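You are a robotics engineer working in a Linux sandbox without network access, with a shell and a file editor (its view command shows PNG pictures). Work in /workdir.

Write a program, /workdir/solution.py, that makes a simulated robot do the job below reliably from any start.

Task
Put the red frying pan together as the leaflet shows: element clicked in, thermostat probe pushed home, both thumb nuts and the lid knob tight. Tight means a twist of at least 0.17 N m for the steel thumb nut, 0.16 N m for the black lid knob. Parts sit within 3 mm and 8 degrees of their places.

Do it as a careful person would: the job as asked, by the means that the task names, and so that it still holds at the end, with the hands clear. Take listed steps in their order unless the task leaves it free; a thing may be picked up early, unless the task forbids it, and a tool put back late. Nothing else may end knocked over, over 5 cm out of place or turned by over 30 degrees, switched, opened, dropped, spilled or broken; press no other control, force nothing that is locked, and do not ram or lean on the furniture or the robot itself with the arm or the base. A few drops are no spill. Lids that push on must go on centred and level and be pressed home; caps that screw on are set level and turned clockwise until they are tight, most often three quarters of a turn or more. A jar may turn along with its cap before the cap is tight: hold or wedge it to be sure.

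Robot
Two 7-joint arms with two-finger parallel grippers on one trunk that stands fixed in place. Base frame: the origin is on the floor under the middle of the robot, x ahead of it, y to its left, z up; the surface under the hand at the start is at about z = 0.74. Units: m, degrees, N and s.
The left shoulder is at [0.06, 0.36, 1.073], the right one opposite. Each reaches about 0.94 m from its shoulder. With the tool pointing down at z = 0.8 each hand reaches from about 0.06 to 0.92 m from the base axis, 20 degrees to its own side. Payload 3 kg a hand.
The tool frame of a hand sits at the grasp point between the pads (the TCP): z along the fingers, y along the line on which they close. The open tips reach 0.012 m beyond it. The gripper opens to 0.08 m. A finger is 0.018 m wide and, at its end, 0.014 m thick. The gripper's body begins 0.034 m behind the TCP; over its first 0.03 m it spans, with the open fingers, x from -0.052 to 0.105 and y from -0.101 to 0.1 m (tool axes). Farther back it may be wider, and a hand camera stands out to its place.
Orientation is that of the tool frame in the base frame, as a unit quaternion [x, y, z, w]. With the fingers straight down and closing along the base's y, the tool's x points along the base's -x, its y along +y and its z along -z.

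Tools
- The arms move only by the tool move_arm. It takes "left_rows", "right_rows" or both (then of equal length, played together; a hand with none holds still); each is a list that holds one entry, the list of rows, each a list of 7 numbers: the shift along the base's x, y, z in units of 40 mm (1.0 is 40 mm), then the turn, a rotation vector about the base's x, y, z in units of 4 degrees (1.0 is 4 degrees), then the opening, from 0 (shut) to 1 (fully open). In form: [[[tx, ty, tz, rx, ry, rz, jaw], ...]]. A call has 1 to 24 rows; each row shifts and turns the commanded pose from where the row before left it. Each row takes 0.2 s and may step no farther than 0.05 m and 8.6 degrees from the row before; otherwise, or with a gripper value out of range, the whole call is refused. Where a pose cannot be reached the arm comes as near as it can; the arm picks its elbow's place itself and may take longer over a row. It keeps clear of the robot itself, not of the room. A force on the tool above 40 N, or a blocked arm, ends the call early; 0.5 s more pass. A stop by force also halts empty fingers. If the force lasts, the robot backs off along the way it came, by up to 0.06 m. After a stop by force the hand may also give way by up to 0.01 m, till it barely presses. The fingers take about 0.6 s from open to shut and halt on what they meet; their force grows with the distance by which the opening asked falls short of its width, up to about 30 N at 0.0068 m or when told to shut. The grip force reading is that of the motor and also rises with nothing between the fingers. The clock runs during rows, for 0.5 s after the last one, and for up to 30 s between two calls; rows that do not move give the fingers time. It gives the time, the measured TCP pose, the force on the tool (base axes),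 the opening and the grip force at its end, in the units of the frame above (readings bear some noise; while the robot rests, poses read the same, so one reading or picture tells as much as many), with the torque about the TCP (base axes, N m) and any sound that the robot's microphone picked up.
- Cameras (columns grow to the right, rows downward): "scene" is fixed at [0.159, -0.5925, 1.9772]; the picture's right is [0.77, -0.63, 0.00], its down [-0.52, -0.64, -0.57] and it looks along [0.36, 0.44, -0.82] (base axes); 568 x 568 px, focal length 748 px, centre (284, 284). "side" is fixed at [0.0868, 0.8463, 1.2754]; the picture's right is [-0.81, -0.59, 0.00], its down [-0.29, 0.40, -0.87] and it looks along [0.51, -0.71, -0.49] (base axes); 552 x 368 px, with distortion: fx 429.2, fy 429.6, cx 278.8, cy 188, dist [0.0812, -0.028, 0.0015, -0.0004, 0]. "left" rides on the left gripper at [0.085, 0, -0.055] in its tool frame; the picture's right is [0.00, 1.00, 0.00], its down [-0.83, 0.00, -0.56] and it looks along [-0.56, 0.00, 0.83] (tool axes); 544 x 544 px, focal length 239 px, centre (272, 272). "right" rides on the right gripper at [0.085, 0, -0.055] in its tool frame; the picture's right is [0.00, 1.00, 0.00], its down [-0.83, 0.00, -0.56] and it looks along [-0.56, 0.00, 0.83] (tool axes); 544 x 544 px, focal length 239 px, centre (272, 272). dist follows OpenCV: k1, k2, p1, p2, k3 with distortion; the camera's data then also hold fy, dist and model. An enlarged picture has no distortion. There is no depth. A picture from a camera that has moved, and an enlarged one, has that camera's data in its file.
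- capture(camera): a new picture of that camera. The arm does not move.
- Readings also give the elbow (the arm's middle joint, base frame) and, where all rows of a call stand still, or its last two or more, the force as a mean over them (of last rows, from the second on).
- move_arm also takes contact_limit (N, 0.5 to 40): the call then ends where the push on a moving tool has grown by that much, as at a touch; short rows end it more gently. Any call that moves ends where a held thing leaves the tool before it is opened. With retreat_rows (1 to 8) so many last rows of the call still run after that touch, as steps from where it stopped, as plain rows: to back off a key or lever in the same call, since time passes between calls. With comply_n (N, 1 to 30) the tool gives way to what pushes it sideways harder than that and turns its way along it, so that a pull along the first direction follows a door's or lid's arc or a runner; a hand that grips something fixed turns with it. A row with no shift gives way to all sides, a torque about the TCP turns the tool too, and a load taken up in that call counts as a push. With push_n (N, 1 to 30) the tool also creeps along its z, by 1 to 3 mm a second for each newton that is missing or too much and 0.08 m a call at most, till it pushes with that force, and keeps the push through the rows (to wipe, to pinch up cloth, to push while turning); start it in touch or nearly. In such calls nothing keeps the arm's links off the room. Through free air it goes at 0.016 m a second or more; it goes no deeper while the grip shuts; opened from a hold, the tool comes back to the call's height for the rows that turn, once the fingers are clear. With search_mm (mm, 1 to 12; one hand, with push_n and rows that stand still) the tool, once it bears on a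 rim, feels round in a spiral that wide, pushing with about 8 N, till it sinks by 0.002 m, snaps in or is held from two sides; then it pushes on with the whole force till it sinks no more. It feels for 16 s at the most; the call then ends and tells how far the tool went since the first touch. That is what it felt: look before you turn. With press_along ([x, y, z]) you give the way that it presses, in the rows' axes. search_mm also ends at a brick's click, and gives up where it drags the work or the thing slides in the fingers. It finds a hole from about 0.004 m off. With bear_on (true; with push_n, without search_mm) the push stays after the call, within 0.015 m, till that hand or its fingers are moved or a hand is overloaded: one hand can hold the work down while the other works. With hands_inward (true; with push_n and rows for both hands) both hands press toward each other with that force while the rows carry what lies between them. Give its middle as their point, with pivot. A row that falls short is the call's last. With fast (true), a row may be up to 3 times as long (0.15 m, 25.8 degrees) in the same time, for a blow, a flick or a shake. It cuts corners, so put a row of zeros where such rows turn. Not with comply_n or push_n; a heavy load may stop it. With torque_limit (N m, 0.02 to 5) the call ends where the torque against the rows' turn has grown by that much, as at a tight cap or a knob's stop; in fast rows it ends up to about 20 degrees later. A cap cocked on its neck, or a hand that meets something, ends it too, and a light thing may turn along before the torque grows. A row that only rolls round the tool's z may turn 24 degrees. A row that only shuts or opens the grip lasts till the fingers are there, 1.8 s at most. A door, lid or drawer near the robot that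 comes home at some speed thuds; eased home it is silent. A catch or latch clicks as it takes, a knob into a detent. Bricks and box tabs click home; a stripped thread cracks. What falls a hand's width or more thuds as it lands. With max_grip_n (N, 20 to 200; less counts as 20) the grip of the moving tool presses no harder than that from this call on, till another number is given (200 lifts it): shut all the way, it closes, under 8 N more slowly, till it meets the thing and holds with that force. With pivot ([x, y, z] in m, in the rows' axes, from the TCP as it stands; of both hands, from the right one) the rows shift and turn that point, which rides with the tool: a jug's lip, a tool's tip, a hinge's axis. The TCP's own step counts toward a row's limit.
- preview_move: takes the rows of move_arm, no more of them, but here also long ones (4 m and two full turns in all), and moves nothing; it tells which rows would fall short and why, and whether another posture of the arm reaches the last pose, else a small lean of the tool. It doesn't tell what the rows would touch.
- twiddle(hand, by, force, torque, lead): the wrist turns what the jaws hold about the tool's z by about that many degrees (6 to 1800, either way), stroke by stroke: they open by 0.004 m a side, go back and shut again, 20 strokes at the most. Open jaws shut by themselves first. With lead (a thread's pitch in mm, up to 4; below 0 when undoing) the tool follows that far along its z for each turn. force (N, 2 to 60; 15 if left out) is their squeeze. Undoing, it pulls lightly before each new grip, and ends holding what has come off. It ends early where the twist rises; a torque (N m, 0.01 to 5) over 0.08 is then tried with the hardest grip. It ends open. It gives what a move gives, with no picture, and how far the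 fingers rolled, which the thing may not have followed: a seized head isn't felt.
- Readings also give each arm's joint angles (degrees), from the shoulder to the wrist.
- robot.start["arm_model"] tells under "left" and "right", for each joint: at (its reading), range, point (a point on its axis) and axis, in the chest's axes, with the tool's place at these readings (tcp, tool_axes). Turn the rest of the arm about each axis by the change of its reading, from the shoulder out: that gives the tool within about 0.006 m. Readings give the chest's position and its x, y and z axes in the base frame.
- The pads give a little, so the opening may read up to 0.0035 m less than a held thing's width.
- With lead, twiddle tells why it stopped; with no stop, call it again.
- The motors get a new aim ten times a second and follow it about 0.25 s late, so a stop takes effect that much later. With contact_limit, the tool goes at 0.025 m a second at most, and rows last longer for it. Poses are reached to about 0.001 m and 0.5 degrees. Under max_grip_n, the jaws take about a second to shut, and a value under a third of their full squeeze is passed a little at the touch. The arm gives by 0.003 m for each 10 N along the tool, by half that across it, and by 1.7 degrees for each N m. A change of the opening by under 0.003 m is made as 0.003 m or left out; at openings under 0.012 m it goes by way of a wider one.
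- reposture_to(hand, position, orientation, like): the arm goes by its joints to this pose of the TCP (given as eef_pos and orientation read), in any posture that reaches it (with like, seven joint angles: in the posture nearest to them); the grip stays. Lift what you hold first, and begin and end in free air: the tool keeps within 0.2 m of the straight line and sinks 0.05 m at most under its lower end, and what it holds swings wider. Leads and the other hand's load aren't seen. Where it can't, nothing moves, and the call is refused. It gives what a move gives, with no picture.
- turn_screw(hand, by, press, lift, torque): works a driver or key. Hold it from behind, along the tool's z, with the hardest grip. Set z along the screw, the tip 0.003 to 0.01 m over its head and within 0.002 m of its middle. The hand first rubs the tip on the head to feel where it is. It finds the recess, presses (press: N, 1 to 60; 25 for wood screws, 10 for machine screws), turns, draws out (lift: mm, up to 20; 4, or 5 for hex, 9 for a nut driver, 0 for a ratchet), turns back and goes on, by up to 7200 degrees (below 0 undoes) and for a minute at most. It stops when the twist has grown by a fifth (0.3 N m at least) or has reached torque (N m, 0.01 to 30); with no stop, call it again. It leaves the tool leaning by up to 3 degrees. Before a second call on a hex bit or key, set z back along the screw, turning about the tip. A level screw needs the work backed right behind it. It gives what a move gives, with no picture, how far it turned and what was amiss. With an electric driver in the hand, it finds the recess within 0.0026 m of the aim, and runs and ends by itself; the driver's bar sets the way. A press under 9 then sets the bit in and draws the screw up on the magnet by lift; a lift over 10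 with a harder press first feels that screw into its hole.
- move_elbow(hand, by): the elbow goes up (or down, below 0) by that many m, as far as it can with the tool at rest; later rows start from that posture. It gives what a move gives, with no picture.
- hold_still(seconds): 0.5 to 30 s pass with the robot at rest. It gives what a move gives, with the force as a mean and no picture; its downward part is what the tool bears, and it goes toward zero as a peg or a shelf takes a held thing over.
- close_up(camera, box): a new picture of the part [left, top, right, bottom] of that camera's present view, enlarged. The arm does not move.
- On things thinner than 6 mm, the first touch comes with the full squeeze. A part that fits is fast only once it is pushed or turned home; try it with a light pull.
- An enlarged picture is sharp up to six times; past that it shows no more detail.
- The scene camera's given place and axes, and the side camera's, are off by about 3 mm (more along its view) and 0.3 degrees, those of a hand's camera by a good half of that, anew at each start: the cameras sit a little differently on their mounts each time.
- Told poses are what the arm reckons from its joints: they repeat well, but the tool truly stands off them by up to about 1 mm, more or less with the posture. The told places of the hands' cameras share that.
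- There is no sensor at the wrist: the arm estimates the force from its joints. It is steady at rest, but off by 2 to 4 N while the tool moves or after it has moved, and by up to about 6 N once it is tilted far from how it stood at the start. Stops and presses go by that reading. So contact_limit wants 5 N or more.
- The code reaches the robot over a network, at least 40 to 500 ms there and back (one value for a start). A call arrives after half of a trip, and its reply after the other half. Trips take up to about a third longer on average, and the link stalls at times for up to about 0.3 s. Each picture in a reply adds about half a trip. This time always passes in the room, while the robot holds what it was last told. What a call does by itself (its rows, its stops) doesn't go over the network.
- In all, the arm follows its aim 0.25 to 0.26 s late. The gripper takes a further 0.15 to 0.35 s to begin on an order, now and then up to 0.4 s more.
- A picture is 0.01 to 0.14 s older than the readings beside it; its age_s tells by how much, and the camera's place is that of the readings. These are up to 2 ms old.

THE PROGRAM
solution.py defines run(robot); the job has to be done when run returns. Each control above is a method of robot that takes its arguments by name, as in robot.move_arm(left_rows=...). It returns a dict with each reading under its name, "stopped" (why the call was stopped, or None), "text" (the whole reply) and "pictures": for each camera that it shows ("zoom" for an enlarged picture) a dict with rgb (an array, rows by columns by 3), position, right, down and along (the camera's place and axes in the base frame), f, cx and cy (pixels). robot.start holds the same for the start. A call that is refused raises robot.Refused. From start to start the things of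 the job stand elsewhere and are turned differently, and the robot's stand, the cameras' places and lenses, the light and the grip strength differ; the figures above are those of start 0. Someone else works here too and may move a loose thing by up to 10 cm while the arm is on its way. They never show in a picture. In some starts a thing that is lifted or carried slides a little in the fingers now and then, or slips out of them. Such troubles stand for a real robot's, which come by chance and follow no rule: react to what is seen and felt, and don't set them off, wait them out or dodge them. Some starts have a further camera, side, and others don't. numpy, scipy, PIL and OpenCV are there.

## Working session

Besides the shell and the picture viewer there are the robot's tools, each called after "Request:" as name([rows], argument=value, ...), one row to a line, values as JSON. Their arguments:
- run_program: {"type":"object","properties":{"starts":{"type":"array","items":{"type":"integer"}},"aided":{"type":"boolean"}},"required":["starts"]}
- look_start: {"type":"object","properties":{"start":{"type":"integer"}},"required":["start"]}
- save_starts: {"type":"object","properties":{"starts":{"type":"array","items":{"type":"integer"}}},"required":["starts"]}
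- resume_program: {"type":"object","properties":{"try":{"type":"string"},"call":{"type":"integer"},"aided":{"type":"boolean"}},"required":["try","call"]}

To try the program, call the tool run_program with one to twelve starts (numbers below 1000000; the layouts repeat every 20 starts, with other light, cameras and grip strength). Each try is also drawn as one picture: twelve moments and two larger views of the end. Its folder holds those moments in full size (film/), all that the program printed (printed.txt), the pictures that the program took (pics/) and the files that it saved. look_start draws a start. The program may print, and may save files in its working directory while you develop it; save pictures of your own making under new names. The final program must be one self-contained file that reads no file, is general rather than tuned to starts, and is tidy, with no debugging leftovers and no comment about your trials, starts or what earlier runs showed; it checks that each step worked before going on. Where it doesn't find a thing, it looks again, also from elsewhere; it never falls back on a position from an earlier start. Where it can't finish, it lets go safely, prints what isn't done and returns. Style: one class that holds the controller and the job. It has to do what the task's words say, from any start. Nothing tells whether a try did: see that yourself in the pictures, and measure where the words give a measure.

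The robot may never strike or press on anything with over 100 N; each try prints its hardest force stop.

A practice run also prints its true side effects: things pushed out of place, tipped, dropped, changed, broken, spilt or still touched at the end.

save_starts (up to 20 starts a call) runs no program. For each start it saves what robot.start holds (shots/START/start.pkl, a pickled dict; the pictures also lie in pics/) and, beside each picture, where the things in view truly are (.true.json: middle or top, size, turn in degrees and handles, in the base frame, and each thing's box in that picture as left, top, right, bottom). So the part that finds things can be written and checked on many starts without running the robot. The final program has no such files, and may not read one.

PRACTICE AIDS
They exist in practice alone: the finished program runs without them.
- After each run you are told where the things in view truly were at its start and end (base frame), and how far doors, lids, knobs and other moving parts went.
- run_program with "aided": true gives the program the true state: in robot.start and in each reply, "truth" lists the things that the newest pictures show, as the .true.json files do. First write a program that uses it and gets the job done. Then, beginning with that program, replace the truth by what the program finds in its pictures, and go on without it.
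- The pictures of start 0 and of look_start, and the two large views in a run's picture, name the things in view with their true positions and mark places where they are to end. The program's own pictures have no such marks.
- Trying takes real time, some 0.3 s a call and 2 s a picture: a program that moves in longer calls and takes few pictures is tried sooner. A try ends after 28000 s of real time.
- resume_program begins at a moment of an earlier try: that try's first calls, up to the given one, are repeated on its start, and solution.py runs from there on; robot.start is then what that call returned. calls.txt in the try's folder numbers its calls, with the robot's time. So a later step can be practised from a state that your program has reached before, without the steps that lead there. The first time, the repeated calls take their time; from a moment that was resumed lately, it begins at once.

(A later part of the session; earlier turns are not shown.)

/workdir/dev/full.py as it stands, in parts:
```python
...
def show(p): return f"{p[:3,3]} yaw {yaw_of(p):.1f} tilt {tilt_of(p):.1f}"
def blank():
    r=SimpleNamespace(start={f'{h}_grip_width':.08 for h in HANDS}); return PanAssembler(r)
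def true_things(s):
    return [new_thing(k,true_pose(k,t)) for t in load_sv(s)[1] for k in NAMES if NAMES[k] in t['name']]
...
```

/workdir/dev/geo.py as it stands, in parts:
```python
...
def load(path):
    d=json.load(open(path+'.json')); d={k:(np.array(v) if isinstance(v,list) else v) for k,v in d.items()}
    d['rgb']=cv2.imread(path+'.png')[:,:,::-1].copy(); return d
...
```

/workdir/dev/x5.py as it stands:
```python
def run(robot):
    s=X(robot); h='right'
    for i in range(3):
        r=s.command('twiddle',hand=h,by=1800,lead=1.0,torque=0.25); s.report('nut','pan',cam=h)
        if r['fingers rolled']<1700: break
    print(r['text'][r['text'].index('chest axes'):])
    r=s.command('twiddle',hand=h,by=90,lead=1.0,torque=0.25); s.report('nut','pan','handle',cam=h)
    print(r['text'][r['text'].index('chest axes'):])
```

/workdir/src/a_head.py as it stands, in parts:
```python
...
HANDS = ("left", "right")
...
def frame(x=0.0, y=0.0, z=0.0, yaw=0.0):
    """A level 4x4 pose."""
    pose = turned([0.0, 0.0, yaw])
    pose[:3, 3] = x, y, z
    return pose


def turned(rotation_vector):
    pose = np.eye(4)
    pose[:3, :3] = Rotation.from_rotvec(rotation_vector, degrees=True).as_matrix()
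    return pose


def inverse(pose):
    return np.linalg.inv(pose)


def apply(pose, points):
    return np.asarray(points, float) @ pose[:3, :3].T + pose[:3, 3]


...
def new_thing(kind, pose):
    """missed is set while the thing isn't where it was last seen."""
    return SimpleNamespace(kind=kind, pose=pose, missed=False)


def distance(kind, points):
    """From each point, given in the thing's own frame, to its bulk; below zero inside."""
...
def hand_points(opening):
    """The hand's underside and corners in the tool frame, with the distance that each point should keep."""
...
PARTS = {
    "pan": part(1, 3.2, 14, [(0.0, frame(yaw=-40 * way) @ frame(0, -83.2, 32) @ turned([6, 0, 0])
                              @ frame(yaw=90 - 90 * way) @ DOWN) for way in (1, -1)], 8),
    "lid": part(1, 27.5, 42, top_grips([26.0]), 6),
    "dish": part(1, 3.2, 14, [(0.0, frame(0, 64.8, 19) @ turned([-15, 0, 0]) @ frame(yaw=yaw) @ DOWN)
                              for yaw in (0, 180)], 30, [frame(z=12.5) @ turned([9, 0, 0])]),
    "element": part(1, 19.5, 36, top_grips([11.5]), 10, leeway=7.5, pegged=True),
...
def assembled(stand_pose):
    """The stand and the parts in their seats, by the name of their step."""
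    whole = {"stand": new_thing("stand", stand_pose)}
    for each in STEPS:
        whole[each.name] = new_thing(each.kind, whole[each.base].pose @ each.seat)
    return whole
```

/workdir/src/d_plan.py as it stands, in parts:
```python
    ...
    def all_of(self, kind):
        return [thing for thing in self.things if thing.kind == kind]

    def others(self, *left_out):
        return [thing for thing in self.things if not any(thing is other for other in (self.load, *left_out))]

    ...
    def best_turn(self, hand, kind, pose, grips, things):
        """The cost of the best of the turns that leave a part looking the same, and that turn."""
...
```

View /workdir/start0/pics/000_scene.png

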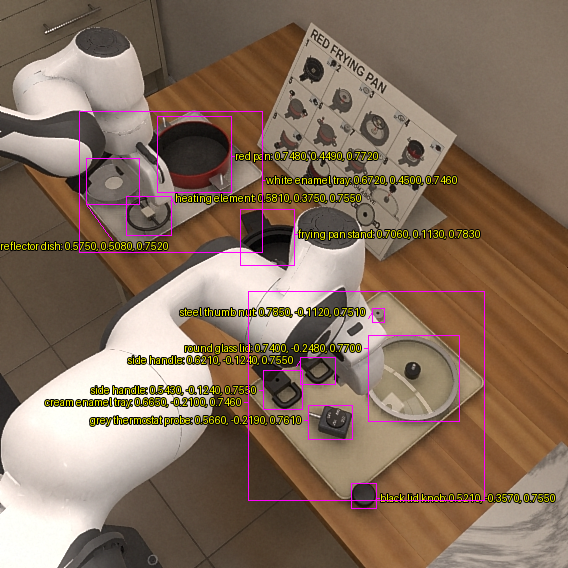

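```bash
cd /workdir; cat dev/x_common.py | head -120; python3 - <<'E'
import pickle
d=pickle.load(open('/workdir/runs/007_start20/sv.pkl','rb'))
print(type(d),len(d)); 
for t in d[1]: print(t)
print(type(d[0]), len(d[0]), d[0][0].keys() if isinstance(d[0][0],dict) else type(d[0][0]))
print(d[2:] )
E
```

```text
import pickle
np.set_printoptions(precision=1,suppress=True,linewidth=170)
NAMES={'stand':'stand','dish':'reflector','element':'element','pan':'red pan','handle':'handle','nut':'nut','lid':'glass','knob':'knob','probe':'probe','tray':'tray'}
OFF={'stand':(0,37.5),'handle':(-19,0),'probe':(0,-11.5)}
def true_pose(kind,t):
    z=t['foot_top_z'][0]*1000+(2 if kind=='handle' else 0)
    return frame(t['centre'][0]*1000,t['centre'][1]*1000,z,t['yaw'])@frame(*OFF.get(kind,(0,0)))
def show(p): return f"{p[:3,3]} yaw {yaw_of(p):.1f} tilt {tilt_of(p):.1f}"
class X(PanAssembler):
    def command(s,name,**a):
        r=super().command(name,**a)
        h=a.get('hand') or ('left' if 'left_rows' in a else 'right')
        if r['stopped'] or s.verbose or name!='move_arm' or len(a)>1:
            print('  >',name,{k:v for k,v in a.items() if 'rows' not in k},show(s.tool(h)),'F',s.force(h),'T',np.round(r[h+'_wrist_torque'],2).tolist(),'w',round(s.opening(h),1),'g',r[h+'_finger_force'],'STOP:'+str(r['stopped'])[13:90] if r['stopped'] else '',
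              {k:v for k,v in r.items() if not k.startswith(('left_','right_','chest','stopped in')) and k not in('text','pictures','stopped','time_s','truth') and 'joints allow' not in k})
        return r
    verbose=False
    def truths(s,kind=None,cam='scene'):
        T=s.robot.capture(camera=cam)['truth']
        return T if kind is None else [t for t in T if NAMES[kind] in t['name']]
    def report(s,*kinds,cam='scene'):
        T=s.truths(cam=cam)
        for t in T:
            if any(NAMES[k] in t['name'] for k in kinds): print('  T',t['name'],t['centre'],t['yaw'],t['tilt'],t['foot_top_z'])
    def view_pose(s,point,height,yaw,ahead=0):
        "camera above point (ahead = how far the point lies ahead of nadir)"
        return frame(*point,yaw)@frame(85-ahead,0,height-55)@DOWN
    def over(s,h,pose,z=960,**k):
        a=s.tool(h).copy(); b=pose.copy(); a[2,3]=max(a[2,3],z); b[2,3]=max(b[2,3],z)
        return s.move(h,a,b,pose,rest=2,**k)
    def meas(s,h,kind,pose,views=(),**k):
        f=SHAPES[kind]; v=s.close_up(h,apply(pose,f.middle),f.radius+6)
        p,sup=s.fit([*views,v],f,pose,**k); print('  M',kind,show(p),round(sup,2)); s.v=v; return p
    def exact(s,h,pose):
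        s.move(h,pose,step=15,rest=2)
        for _ in range(2):
            if norm((s.tool(h)-pose)[:3,3])>0.6: s.move(h,pose,rest=1)
    def begin(s):
        for h in HANDS:
            if s.opening(h)<79: s.set_jaw(h,80,rest=4)
            s.calibrate(h)
    def g(s,k,cam='scene',i=0):
        return true_pose(k,s.truths(k,cam)[i])
    def inhand(s,h,kind,held,**k):
        p=s.meas(h,kind,s.tool(h)@held,reach=4,rise=4,lean=4); held=inverse(s.tool(h))@p; print('  grasp',show(inverse(held))); return held
    def grab(s,h,width):
        rows=[]; w=s.jaw[h]
        while w>width-1 and w>12:
            w=max(width+1,w-8) if w>width+1.1 else w-3; s.jaw[h]=w; rows+=s.still(h,1)
        s.jaw[h]=0; s.play(h,rows+s.still(h,2)); print('  grabbed',round(s.opening(h),1),s.reading[h+'_finger_force'],s.force(h))
    def pick(s,h,kind,p,G,width,extra=14):
        s.over(h,shifted(p@G,[0,0,90]))
        p=s.meas(h,kind,p); s.set_jaw(h,width+extra,0)
        s.exact(h,shifted(p@G,[0,0,30])); s.move(h,p@G,step=5,rest=1,contact_limit=8)
        s.grab(h,width); held=inverse(s.tool(h))@p
        s.move(h,shifted(s.tool(h),[0,0,40]),step=10,rest=2); print('  F',s.force(h),s.reading[h+'_wrist_torque'])
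        return s.inhand(h,kind,held)
    def inhand(s,h,kind,held,**k):
        f=SHAPES[kind]; v=s.close_up(h,apply(s.tool(h)@held,f.middle),f.radius+10); s.v=v; best=(None,-1); rng=np.random.default_rng(0)
        for i in range(40):
            d=np.eye(4) if i==0 else frame(rng.normal()*2,0,rng.normal()*3+2)@turned([rng.normal()*(6 if kind in('pan','dish') else 1),rng.normal()*7,0])
            p,sup=s.fit([v],f,v.tool@d@held,reach=5,rise=5,lean=5); p,sup=s.fit([v],f,p,reach=2,rise=5,lean=5)
            if sup>best[1]: best=p,sup
            if sup>.85: break
        held=inverse(v.tool)@best[0]; print('  inhand',kind,show(best[0]),round(best[1],2),i,'grasp',show(inverse(held))); return held
<class 'tuple'> 2
{'name': 'frying pan stand', 'centre': [0.706, 0.113, 0.783], 'size': [0.188, 0.263, 0.085], 'yaw': 162.0, 'tilt': 0, 'foot_top_z': [0.74, 0.825]}
{'name': 'reflector dish', 'centre': [0.575, 0.508, 0.752], 'size': [0.133, 0.133, 0.017], 'yaw': -91.0, 'tilt': 0, 'foot_top_z': [0.744, 0.761]}
{'name': 'red pan', 'centre': [0.748, 0.449, 0.772], 'size': [0.25, 0.173, 0.056], 'yaw': -91.0, 'tilt': 0, 'foot_top_z': [0.744, 0.8]}
{'name': 'side handle', 'centre': [0.621, -0.124, 0.755], 'size': [0.07, 0.061, 0.026], 'yaw': -90.0, 'tilt': 0, 'foot_top_z': [0.742, 0.768]}
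{'name': 'side handle', 'centre': [0.543, -0.124, 0.755], 'size': [0.07, 0.061, 0.026], 'yaw': -90.0, 'tilt': 0, 'foot_top_z': [0.742, 0.768]}
{'name': 'round glass lid', 'centre': [0.74, -0.248, 0.77], 'size': [0.175, 0.175, 0.052], 'yaw': -90.0, 'tilt': 0, 'foot_top_z': [0.744, 0.796]}
{'name': 'grey thermostat probe', 'centre': [0.566, -0.219, 0.761], 'size': [0.044, 0.075, 0.034], 'yaw': 32.0, 'tilt': 0, 'foot_top_z': [0.744, 0.778]}
{'name': 'heating element', 'centre': [0.58, 0.375, 0.755], 'size': [0.099, 0.099, 0.023], 'yaw': -91.0, 'tilt': 0, 'foot_top_z': [0.744, 0.767]}
{'name': 'steel thumb nut', 'centre': [0.785, -0.112, 0.751], 'size': [0.025, 0.025, 0.014], 'yaw': -90.0, 'tilt': 0, 'foot_top_z': [0.744, 0.758]}
{'name': 'steel thumb nut', 'centre': [0.705, -0.112, 0.751], 'size': [0.025, 0.025, 0.014], 'yaw': -90.0, 'tilt': 0, 'foot_top_z': [0.744, 0.758]}
{'name': 'black lid knob', 'centre': [0.521, -0.357, 0.755], 'size': [0.04, 0.04, 0.03], 'yaw': -134.0, 'tilt': 0, 'foot_top_z': [0.74, 0.77]}
{'name': 'white enamel tray', 'centre': [0.672, 0.45, 0.746], 'size': [0.27, 0.35, 0.012], 'yaw': -91.0, 'tilt': 0, 'foot_top_z': [0.74, 0.752]}
{'name': 'cream enamel tray', 'centre': [0.665, -0.21, 0.746], 'size': [0.27, 0.35, 0.012], 'yaw': -90.0, 'tilt': 0, 'foot_top_z': [0.74, 0.752]}
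{'name': 'frying pan leaflet', 'centre': [0.983, 0.189, 0.873], 'size': [0.42, 0.193, 0.265], 'yaw': -91.0, 'tilt': 0, 'foot_top_z': [0.74, 1.005]}
<class 'list'> 4 dict_keys(['h', 'pic', 'zooms', 'w', 'fingers'])
()
```

```bash
cd /workdir/dev; cat > t_d.py <<'E'
from full import *
s=blank()
stand=new_thing('stand',frame(600,0,740,-90))
goal=stand.pose@frame(z=30)
for cost,grip in PARTS['dish'].grips:
  for at in (frame(z=12.5)@turned([9,0,0]),frame(z=15)@turned([9,0,0]),frame(z=18)@turned([9,0,0])):
    tool=goal@at@grip
    pts,al=hand_points(14)
    P=apply(inverse(stand.pose)@tool,pts)
    d=distance('stand',P)-al
    i=d.argmin(); print(d[i],P[i],pts[i], show(inverse(stand.pose)@tool))
E
python3 t_d.py; grep -n "dish" x3.py x4.py x5.py | head -30
```

```text
-0.2263286671254363 [ 9.  80.7 57.3] [-9. 21. 12.] [ 0.  61.  71.4] yaw -0.0 tilt 6.0
2.2736713328745637 [ 9.  80.7 59.8] [-9. 21. 12.] [ 0.  61.  73.9] yaw -0.0 tilt 6.0
3.938881165588489 [ 9.  80.7 62.8] [-9. 21. 12.] [ 0.  61.  76.9] yaw -0.0 tilt 6.0
-0.2263286671254363 [-9.  80.7 57.3] [ -9. -21.  12.] [ 0.  61.  71.4] yaw 180.0 tilt 6.0
2.2736713328745637 [-9.  80.7 59.8] [ -9. -21.  12.] [ 0.  61.  73.9] yaw 180.0 tilt 6.0
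3.938881165588489 [-9.  80.7 62.8] [ -9. -21.  12.] [ 0.  61.  76.9] yaw 180.0 tilt 6.0
```

```bash
cd /workdir; sed -i 's/\[frame(z=12.5) @ turned/[frame(z=13.0) @ turned/' src/a_head.py; cd dev; (time python3 t_plan.py "range(0,20,2)" > /tmp/p0.txt 2>&1 &) ; time python3 t_plan.py "range(1,20,2)" > /tmp/p1.txt 2>&1; sleep 20; cat /tmp/p0.txt /tmp/p1.txt
```

```text
L 0
  DRAG [-12.  12.   0.]
  suits True dish:l c0.0 | element:l c0.3 | pan:l c0.0 | handle:r c0.0 | handle:l c0.8 | nut:r c0.0 | turn r | nut:r lean14 c0.0 | turn l | lid:r c0.0 | knob:r c0.3 | turn r | probe:l c0.0 | 3
L 2
  suits True dish:l c0.0 | element:l c0.3 | pan:l c0.0 | handle:l c0.0 | handle:r c0.8 | nut:l c0.3 | turn l | nut:r high c1.8 | turn r | lid:r c0.0 | knob:r c0.0 | turn r | probe:l c0.0 | 2
L 4
  suits True dish:l c0.0 | element:l c0.3 | pan:l c0.0 | handle:r c0.0 | handle:r c1.5 | nut:r c0.0 | turn r | nut:r c0.0 | turn r | lid:r c0.0 | knob:r c0.0 | turn r | probe:l c0.0 | 2
L 6
  suits True dish:l c0.0 | element:l c0.3 | pan:l c0.0 | handle:l c0.9 | FAIL no hand can take the second handle to its place
30
L 8
  suits True nut:r c0.0 ASIDE[571.  14.] | dish:l c0.4 | element:l c0.3 | pan:l c0.0 | handle:r c0.0 | handle:r c0.8 ASIDE[336. -98.] | handle:l c0.0 | nut:r c0.0 | turn r | nut:r lean26 c0.3 | turn l | lid:r c0.0 | knob:l c0.8 | turn l | probe:r c0.0 | 6
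L 10
  suits True dish:l c0.0 | element:l c0.3 | pan:l c0.0 | handle:l c0.0 | handle:l c0.8 ASIDE[ 443. -195.] | handle:l c0.0 | nut:r c0.0 | turn r | nut:r c1.6 | turn r | lid:r c0.0 | knob:r c0.9 | turn r | probe:r c0.0 | 2
L 12
  suits True nut:r c1.7 ASIDE[ 605. -232.] | dish:r c0.0 | element:r c0.3 | pan:l c0.0 | handle:l c0.0 | handle:l c1.5 | nut:r c0.0 | turn r | nut:r lean14 c1.5 | turn r | lid:r c0.0 | knob:r lean14 c0.4 | turn r | probe:r c0.0 | 7
L 14
  suits True dish:l c0.4 | element:l c0.3 | pan:l c0.0 | handle:r c0.0 | handle:l c0.8 | nut:r c0.5 | turn r | nut:l c1.0 | turn l | lid:l c0.0 | knob:r c0.0 | turn r | probe:l c0.0 | 2
L 16
  suits True nut:l c0.0 ASIDE[473. 253.] | dish:l c0.0 | element:l c0.3 | pan:l c0.0 | handle:r c0.5 | handle:l c0.8 ASIDE[ 393. -145.] | handle:r c0.0 | nut:r c0.0 | turn r | nut:l lean14 c0.5 | turn l | lid:r c0.0 | knob:r c0.8 | turn r | probe:l c0.0 | 5
L 18
  DRAG [-6.  0.  0.]
  suits True nut:r lean14 c1.6 ASIDE[638. -72.] | dish:l c0.0 | element:l c0.3 | pan:l c0.0 | handle:r c0.0 | handle:r c0.8 ASIDE[ 653. -195.] | handle:l lean14 c0.1 | nut:r c0.0 | turn r | nut:l lean14 c0.0 | turn l | lid:r lean14 c0.0 | knob:r lean14 c0.1 | turn l | probe:r c0.0 | 22
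L 1
  suits True dish:l c0.0 | element:l c0.3 | pan:l c0.0 | handle:r c0.0 | handle:l c1.2 | nut:r c0.0 | turn r | nut:r lean26 c0.8 | turn l | lid:r c0.0 | knob:r c0.7 | turn r | probe:r c0.0 | 3
L 3
  suits True nut:r c1.5 ASIDE[ 657. -173.] | dish:l c0.0 | element:l c0.3 | pan:l c0.0 | handle:l c0.0 | handle:l c0.8 | nut:r c0.0 | turn r | nut:r lean14 c0.2 | turn l | lid:r c0.0 | knob:r c0.0 | turn r | probe:l c0.0 | 13
L 5
  suits True nut:r lean26 high c1.9 ASIDE[ 550. -119.] | nut:r lean14 c1.0 ASIDE[359. -47.] | dish:l c0.4 | element:l c0.3 | pan:l c0.0 | handle:r c0.0 | handle:l c0.7 | nut:l c0.0 | turn l | nut:r c0.4 | turn r | lid:r c0.0 | knob:l c0.5 | turn l | probe:l c0.3 | 54
L 7
  suits True dish:l c0.0 | element:l c0.3 | pan:l c0.0 | handle:r c0.0 | handle:r c0.8 | nut:r c0.0 | turn r | nut:r c1.9 | turn r | lid:r c0.0 | knob:r c0.0 | turn r | probe:l c0.0 | 2
L 9
  suits True nut:r c0.2 ASIDE[635. -86.] | dish:l c0.0 | element:r c0.3 | pan:l c0.0 | handle:l c0.0 | handle:l c0.9 ASIDE[ 399.3 -199. ] | handle:r c0.0 | nut:r c0.0 | turn r | nut:r lean26 c0.0 | turn r | lid:r c0.0 | knob:r c0.9 | turn r | probe:l c0.0 | 10
L 11
  suits True nut:r c2.0 ASIDE[ 583. -169.] | nut:r lean26 c1.3 ASIDE[392. -36.] | dish:r c0.0 | element:r c0.3 | pan:l c0.0 | handle:l c0.0 | handle:l c0.8 ASIDE[ 363. -195.] | handle:r c0.2 | nut:l c0.0 | turn l | nut:r c0.0 | turn r | lid:r c0.0 | knob:r c0.5 | turn r | probe:l c0.0 | 50
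L 13
  DRAG [-42.   0.   0.]
  suits True dish:l c0.3 | element:l c0.3 | pan:l c0.0 | handle:l c0.0 | handle:r c0.8 | nut:r c0.0 | turn r | nut:r c1.6 | turn r | lid:r c0.0 | knob:l c0.3 | turn l | probe:l c0.0 | 19
L 15
  DRAG [  0. -18.   0.]
  suits True dish:l c0.0 | element:l c0.3 | pan:l c0.0 | handle:r c0.0 | handle:l lean26 c0.8 | nut:r c0.4 | turn r | nut:l high c1.8 | turn l | lid:l c0.0 | knob:l c0.5 | turn l | probe:l c0.0 | 7
L 17
  suits True nut:r lean14 c1.7 ASIDE[383. -32.] | dish:l c0.5 | element:l c0.3 | pan:l c0.0 | handle:r c0.0 | handle:r c0.8 ASIDE[ 358. -151.] | handle:l c0.0 | nut:l c0.0 | turn l | nut:r c0.1 | turn r | lid:r c0.0 | knob:r c0.0 | turn r | probe:r c0.0 | 25
L 19
  suits True dish:l c0.0 | element:l c0.3 | pan:l c0.0 | handle:r c0.0 | handle:r c0.8 | nut:r c0.9 | turn r | nut:r lean14 c0.3 | turn r | lid:r c0.0 | knob:r c1.1 | turn r | probe:l lean14 c0.0 | 2
real	1m21.117s
user	1m19.819s
sys	0m0.184s

real	3m6.612s
user	3m4.687s
sys	0m0.160s
```

View /workdir/pics/lay_a.png

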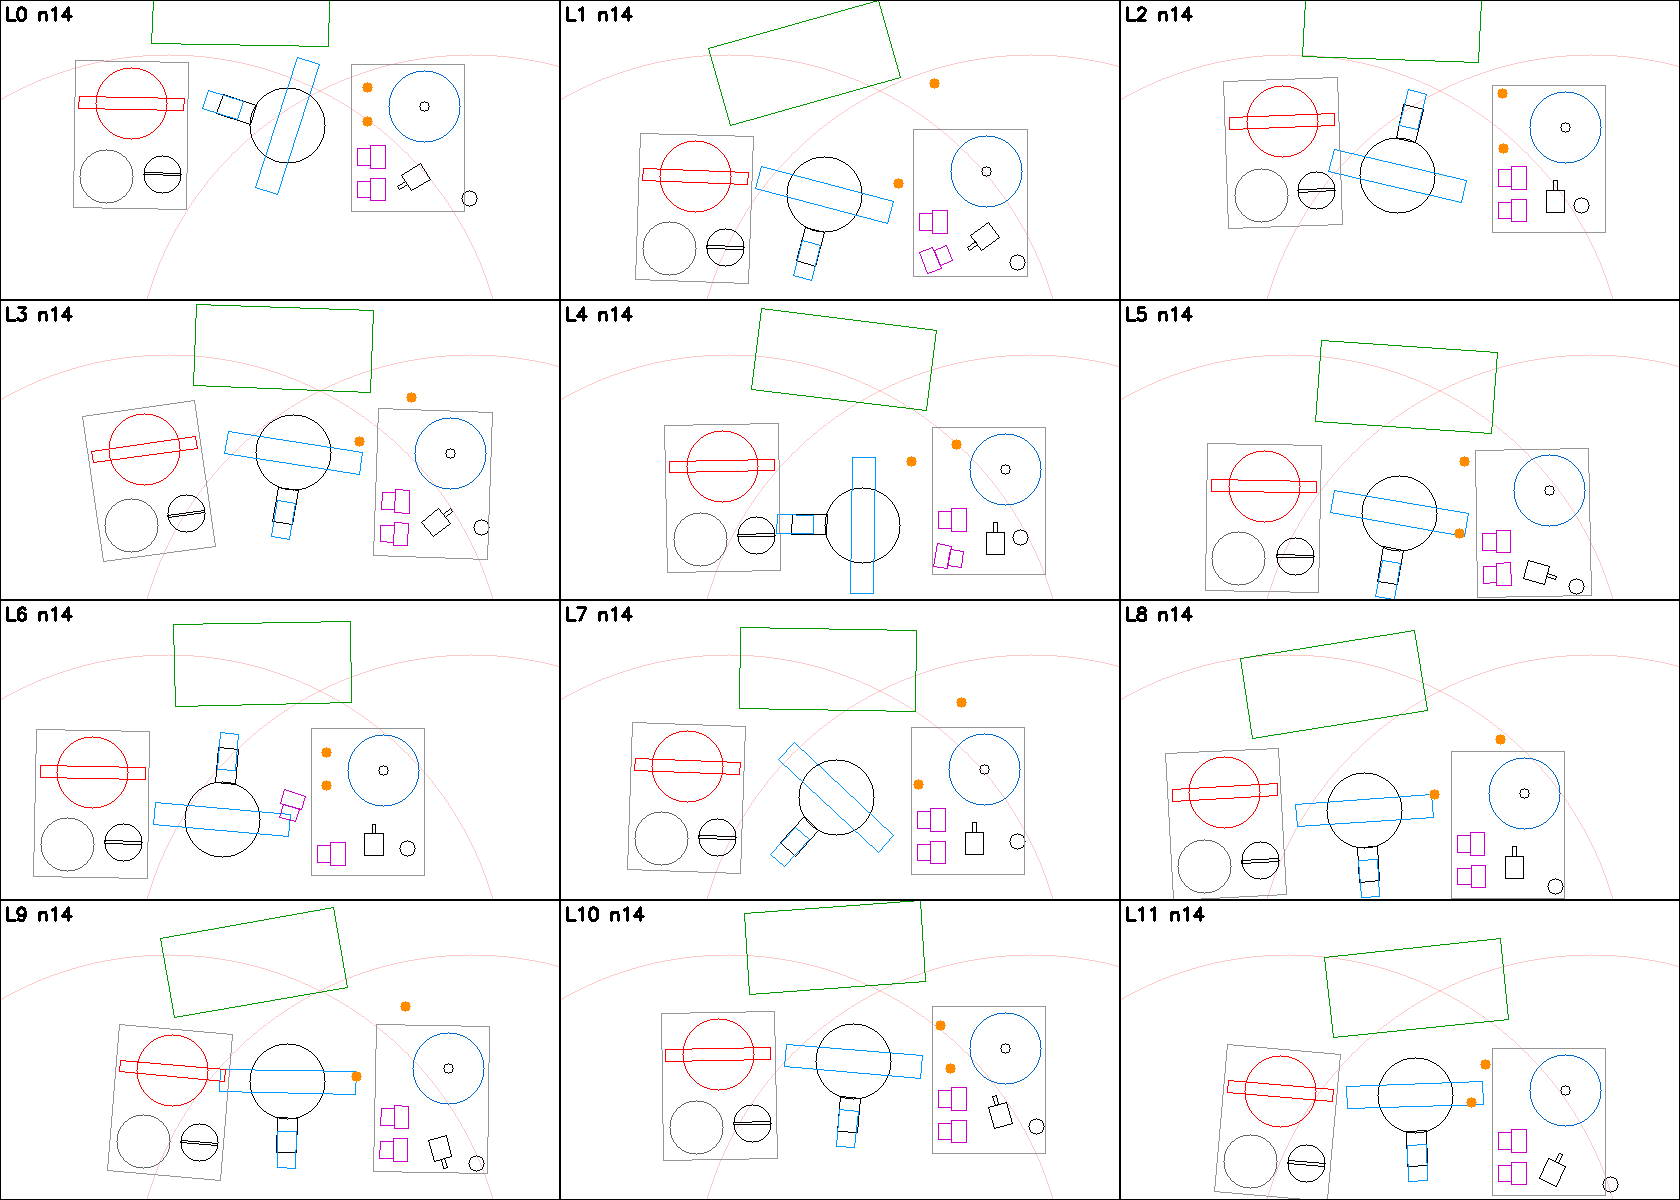

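View /workdir/pics/lay_b.png

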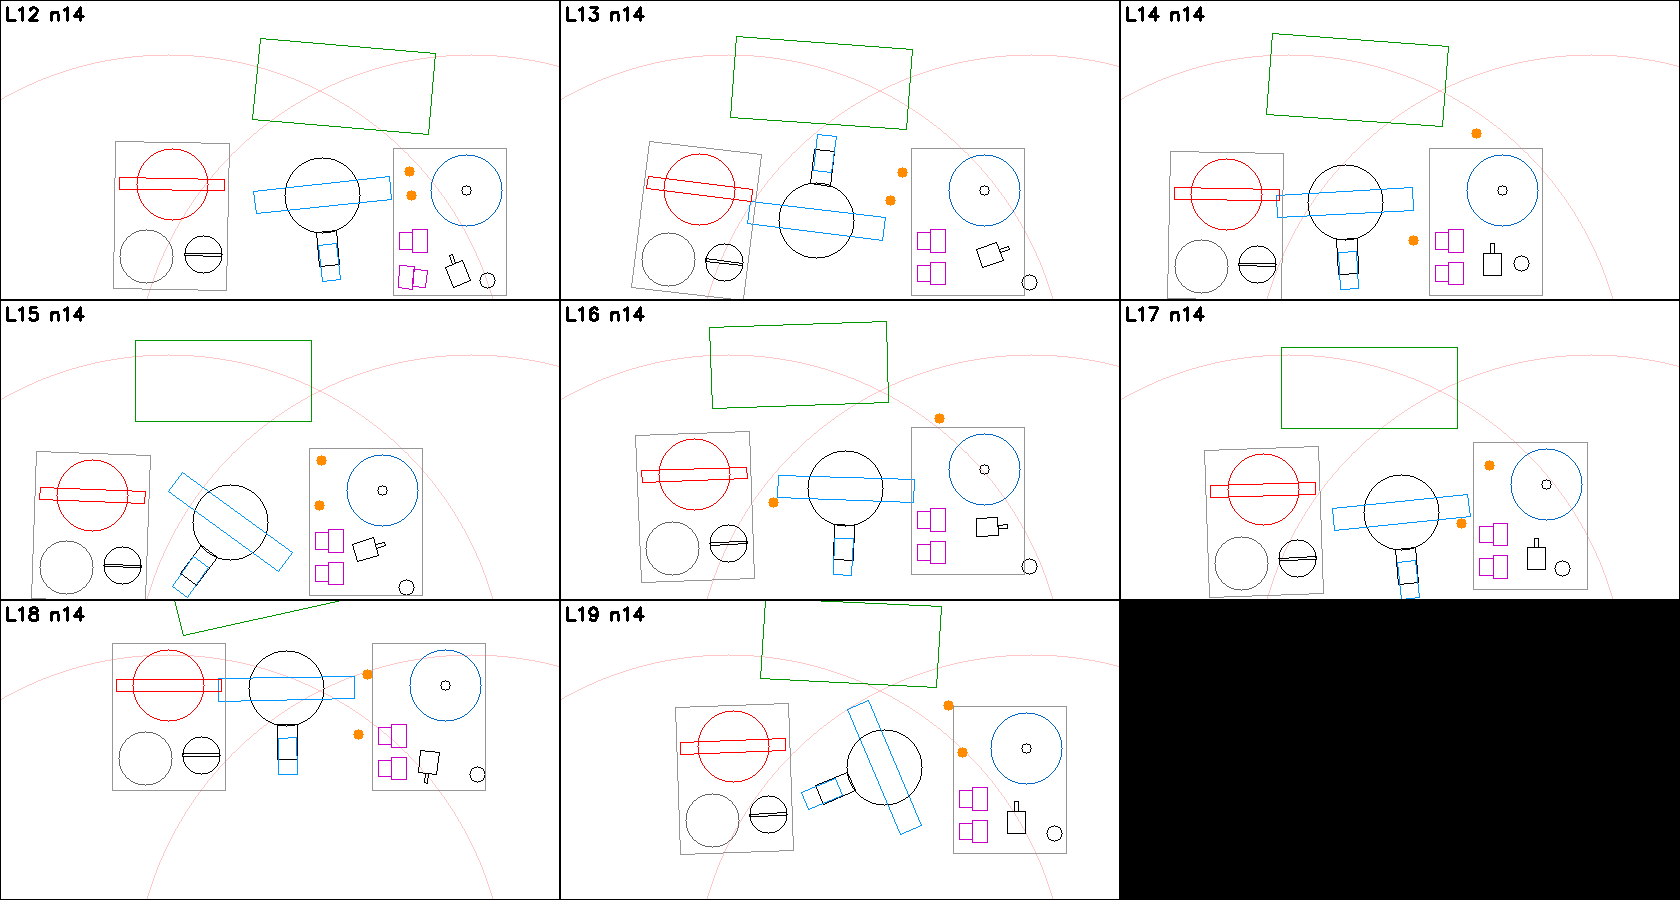

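```bash
cd /workdir/dev; cat > t_d.py <<'E'
from full import *
s=blank(); s.things=true_things(26); s.fitted['stand']=s.all_of('stand')[0]
whole=list(assembled(s.fitted['stand'].pose).values())
for thing in s.all_of('handle'):
    print(show(thing.pose))
    then=whole[:5]+[o for o in s.others(thing,s.fitted['stand']) if o.kind not in('dish','element','pan')]
    for hand in HANDS:
        print(hand,[round(s.best_turn(hand,'handle',thing.pose,[g],then)[0]+c,1) for c,g in PARTS['handle'].grips])
for k in (4,5):
    print(show(whole[k].pose))
    for hand in HANDS:
        print(hand,[round(s.best_turn(hand,'handle',whole[k].pose,[g],whole[:k])[0]+c,1) for c,g in PARTS['handle'].grips])
import pickle
d=pickle.load(open('/workdir/shots/0/start.pkl','rb'))
for h in HANDS:
    for j in d['arm_model'][h]['joints'] if 'joints' in d['arm_model'][h] else d['arm_model'][h]: print(h,j)
E
python3 t_d.py
```

```text
[486.7  73.2 740. ] yaw -16.0 tilt 0.0
left [inf, inf, inf, inf, inf, inf, inf, inf, inf, inf]
right [inf, inf, inf, inf, inf, inf, inf, inf, inf, inf]
[390. -10. 744.] yaw -90.0 tilt 0.0
left [np.float64(0.9), np.float64(2.3), np.float64(2.3), np.float64(3.5), np.float64(3.5), inf, inf, inf, inf, inf]
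right [inf, inf, inf, inf, inf, np.float64(0.9), np.float64(2.6), np.float64(2.3), inf, np.float64(3.5)]
[481.4 344.8 818.5] yaw 85.0 tilt 0.0
left [np.float64(1.3), np.float64(2.2), np.float64(2.3), 3.3, 3.3, np.float64(0.6), np.float64(1.6), np.float64(1.4), 2.6, 2.6]
right [inf, np.float64(2.0), inf, 2.6, inf, inf, inf, inf, inf, inf]
[461.9 121.7 818.5] yaw -95.0 tilt 0.0
left [np.float64(0.5), np.float64(1.4), np.float64(1.6), 2.6, 2.6, inf, inf, inf, inf, inf]
right [inf, inf, inf, inf, inf, np.float64(0.5), np.float64(1.6), np.float64(1.4), 2.6, 2.6]
left at
left range
left point
left axis
left slides
left tcp
left tool_axes
right at
right range
right point
right axis
right slides
right tcp
right tool_axes
```

```bash
cd /workdir; head -12 runs/027_start0/calls.txt | cut -c1-200; ls runs/027_start0/pics | head -20; du -sh runs; df -h /workdir | tail -1; python3 - <<'E'
import pickle
d=pickle.load(open('/workdir/shots/0/start.pkl','rb'))
print(d['arm_model']['left']['range'], d['arm_model']['left']['at'])
print(d['arm_model']['right']['range'], d['arm_model']['right']['at'])
print([k for k in d])
E
```

```text
1 2.6 s move_arm
2 4.8 s move_arm
3 5.0 s close_up
4 8.6 s move_arm
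5 8.8 s close_up
000_left.json
000_left.png
000_right.json
000_right.png
000_scene.json
000_scene.png
000_side.json
000_side.png
003_zoom.json
003_zoom.png
006_zoom.json
006_zoom.png
792M	runs
/dev/vda        252G  2.3G   79G   3% /
[[-164.0, 164.0], [-99.0, 99.0], [-164.0, 164.0], [6.0, 174.0], [-164.0, 164.0], [-33.0, 179.0], [-209.0, 119.0]] [12.37, -12.67, 5.99, 136.18, 1.56, 56.46, 17.22]
[[-164.0, 164.0], [-99.0, 99.0], [-164.0, 164.0], [6.0, 174.0], [-164.0, 164.0], [-33.0, 179.0], [-209.0, 119.0]] [10.52, -10.39, 5.3, 132.65, 1.14, 57.72, 15.11]
['stopped', 'text', 'time_s', 'left_eef_pos', 'left_orientation', 'left_ft_force', 'left_wrist_torque', 'left_grip_width', 'left_finger_force', 'left_joint angles', 'left_elbow', 'right_eef_pos', 'right_orientation', 'right_ft_force', 'right_wrist_torque', 'right_grip_width', 'right_finger_force', 'right_joint angles', 'right_elbow', 'chest position', 'chest axes', 'pictures', 'arm_model']
```

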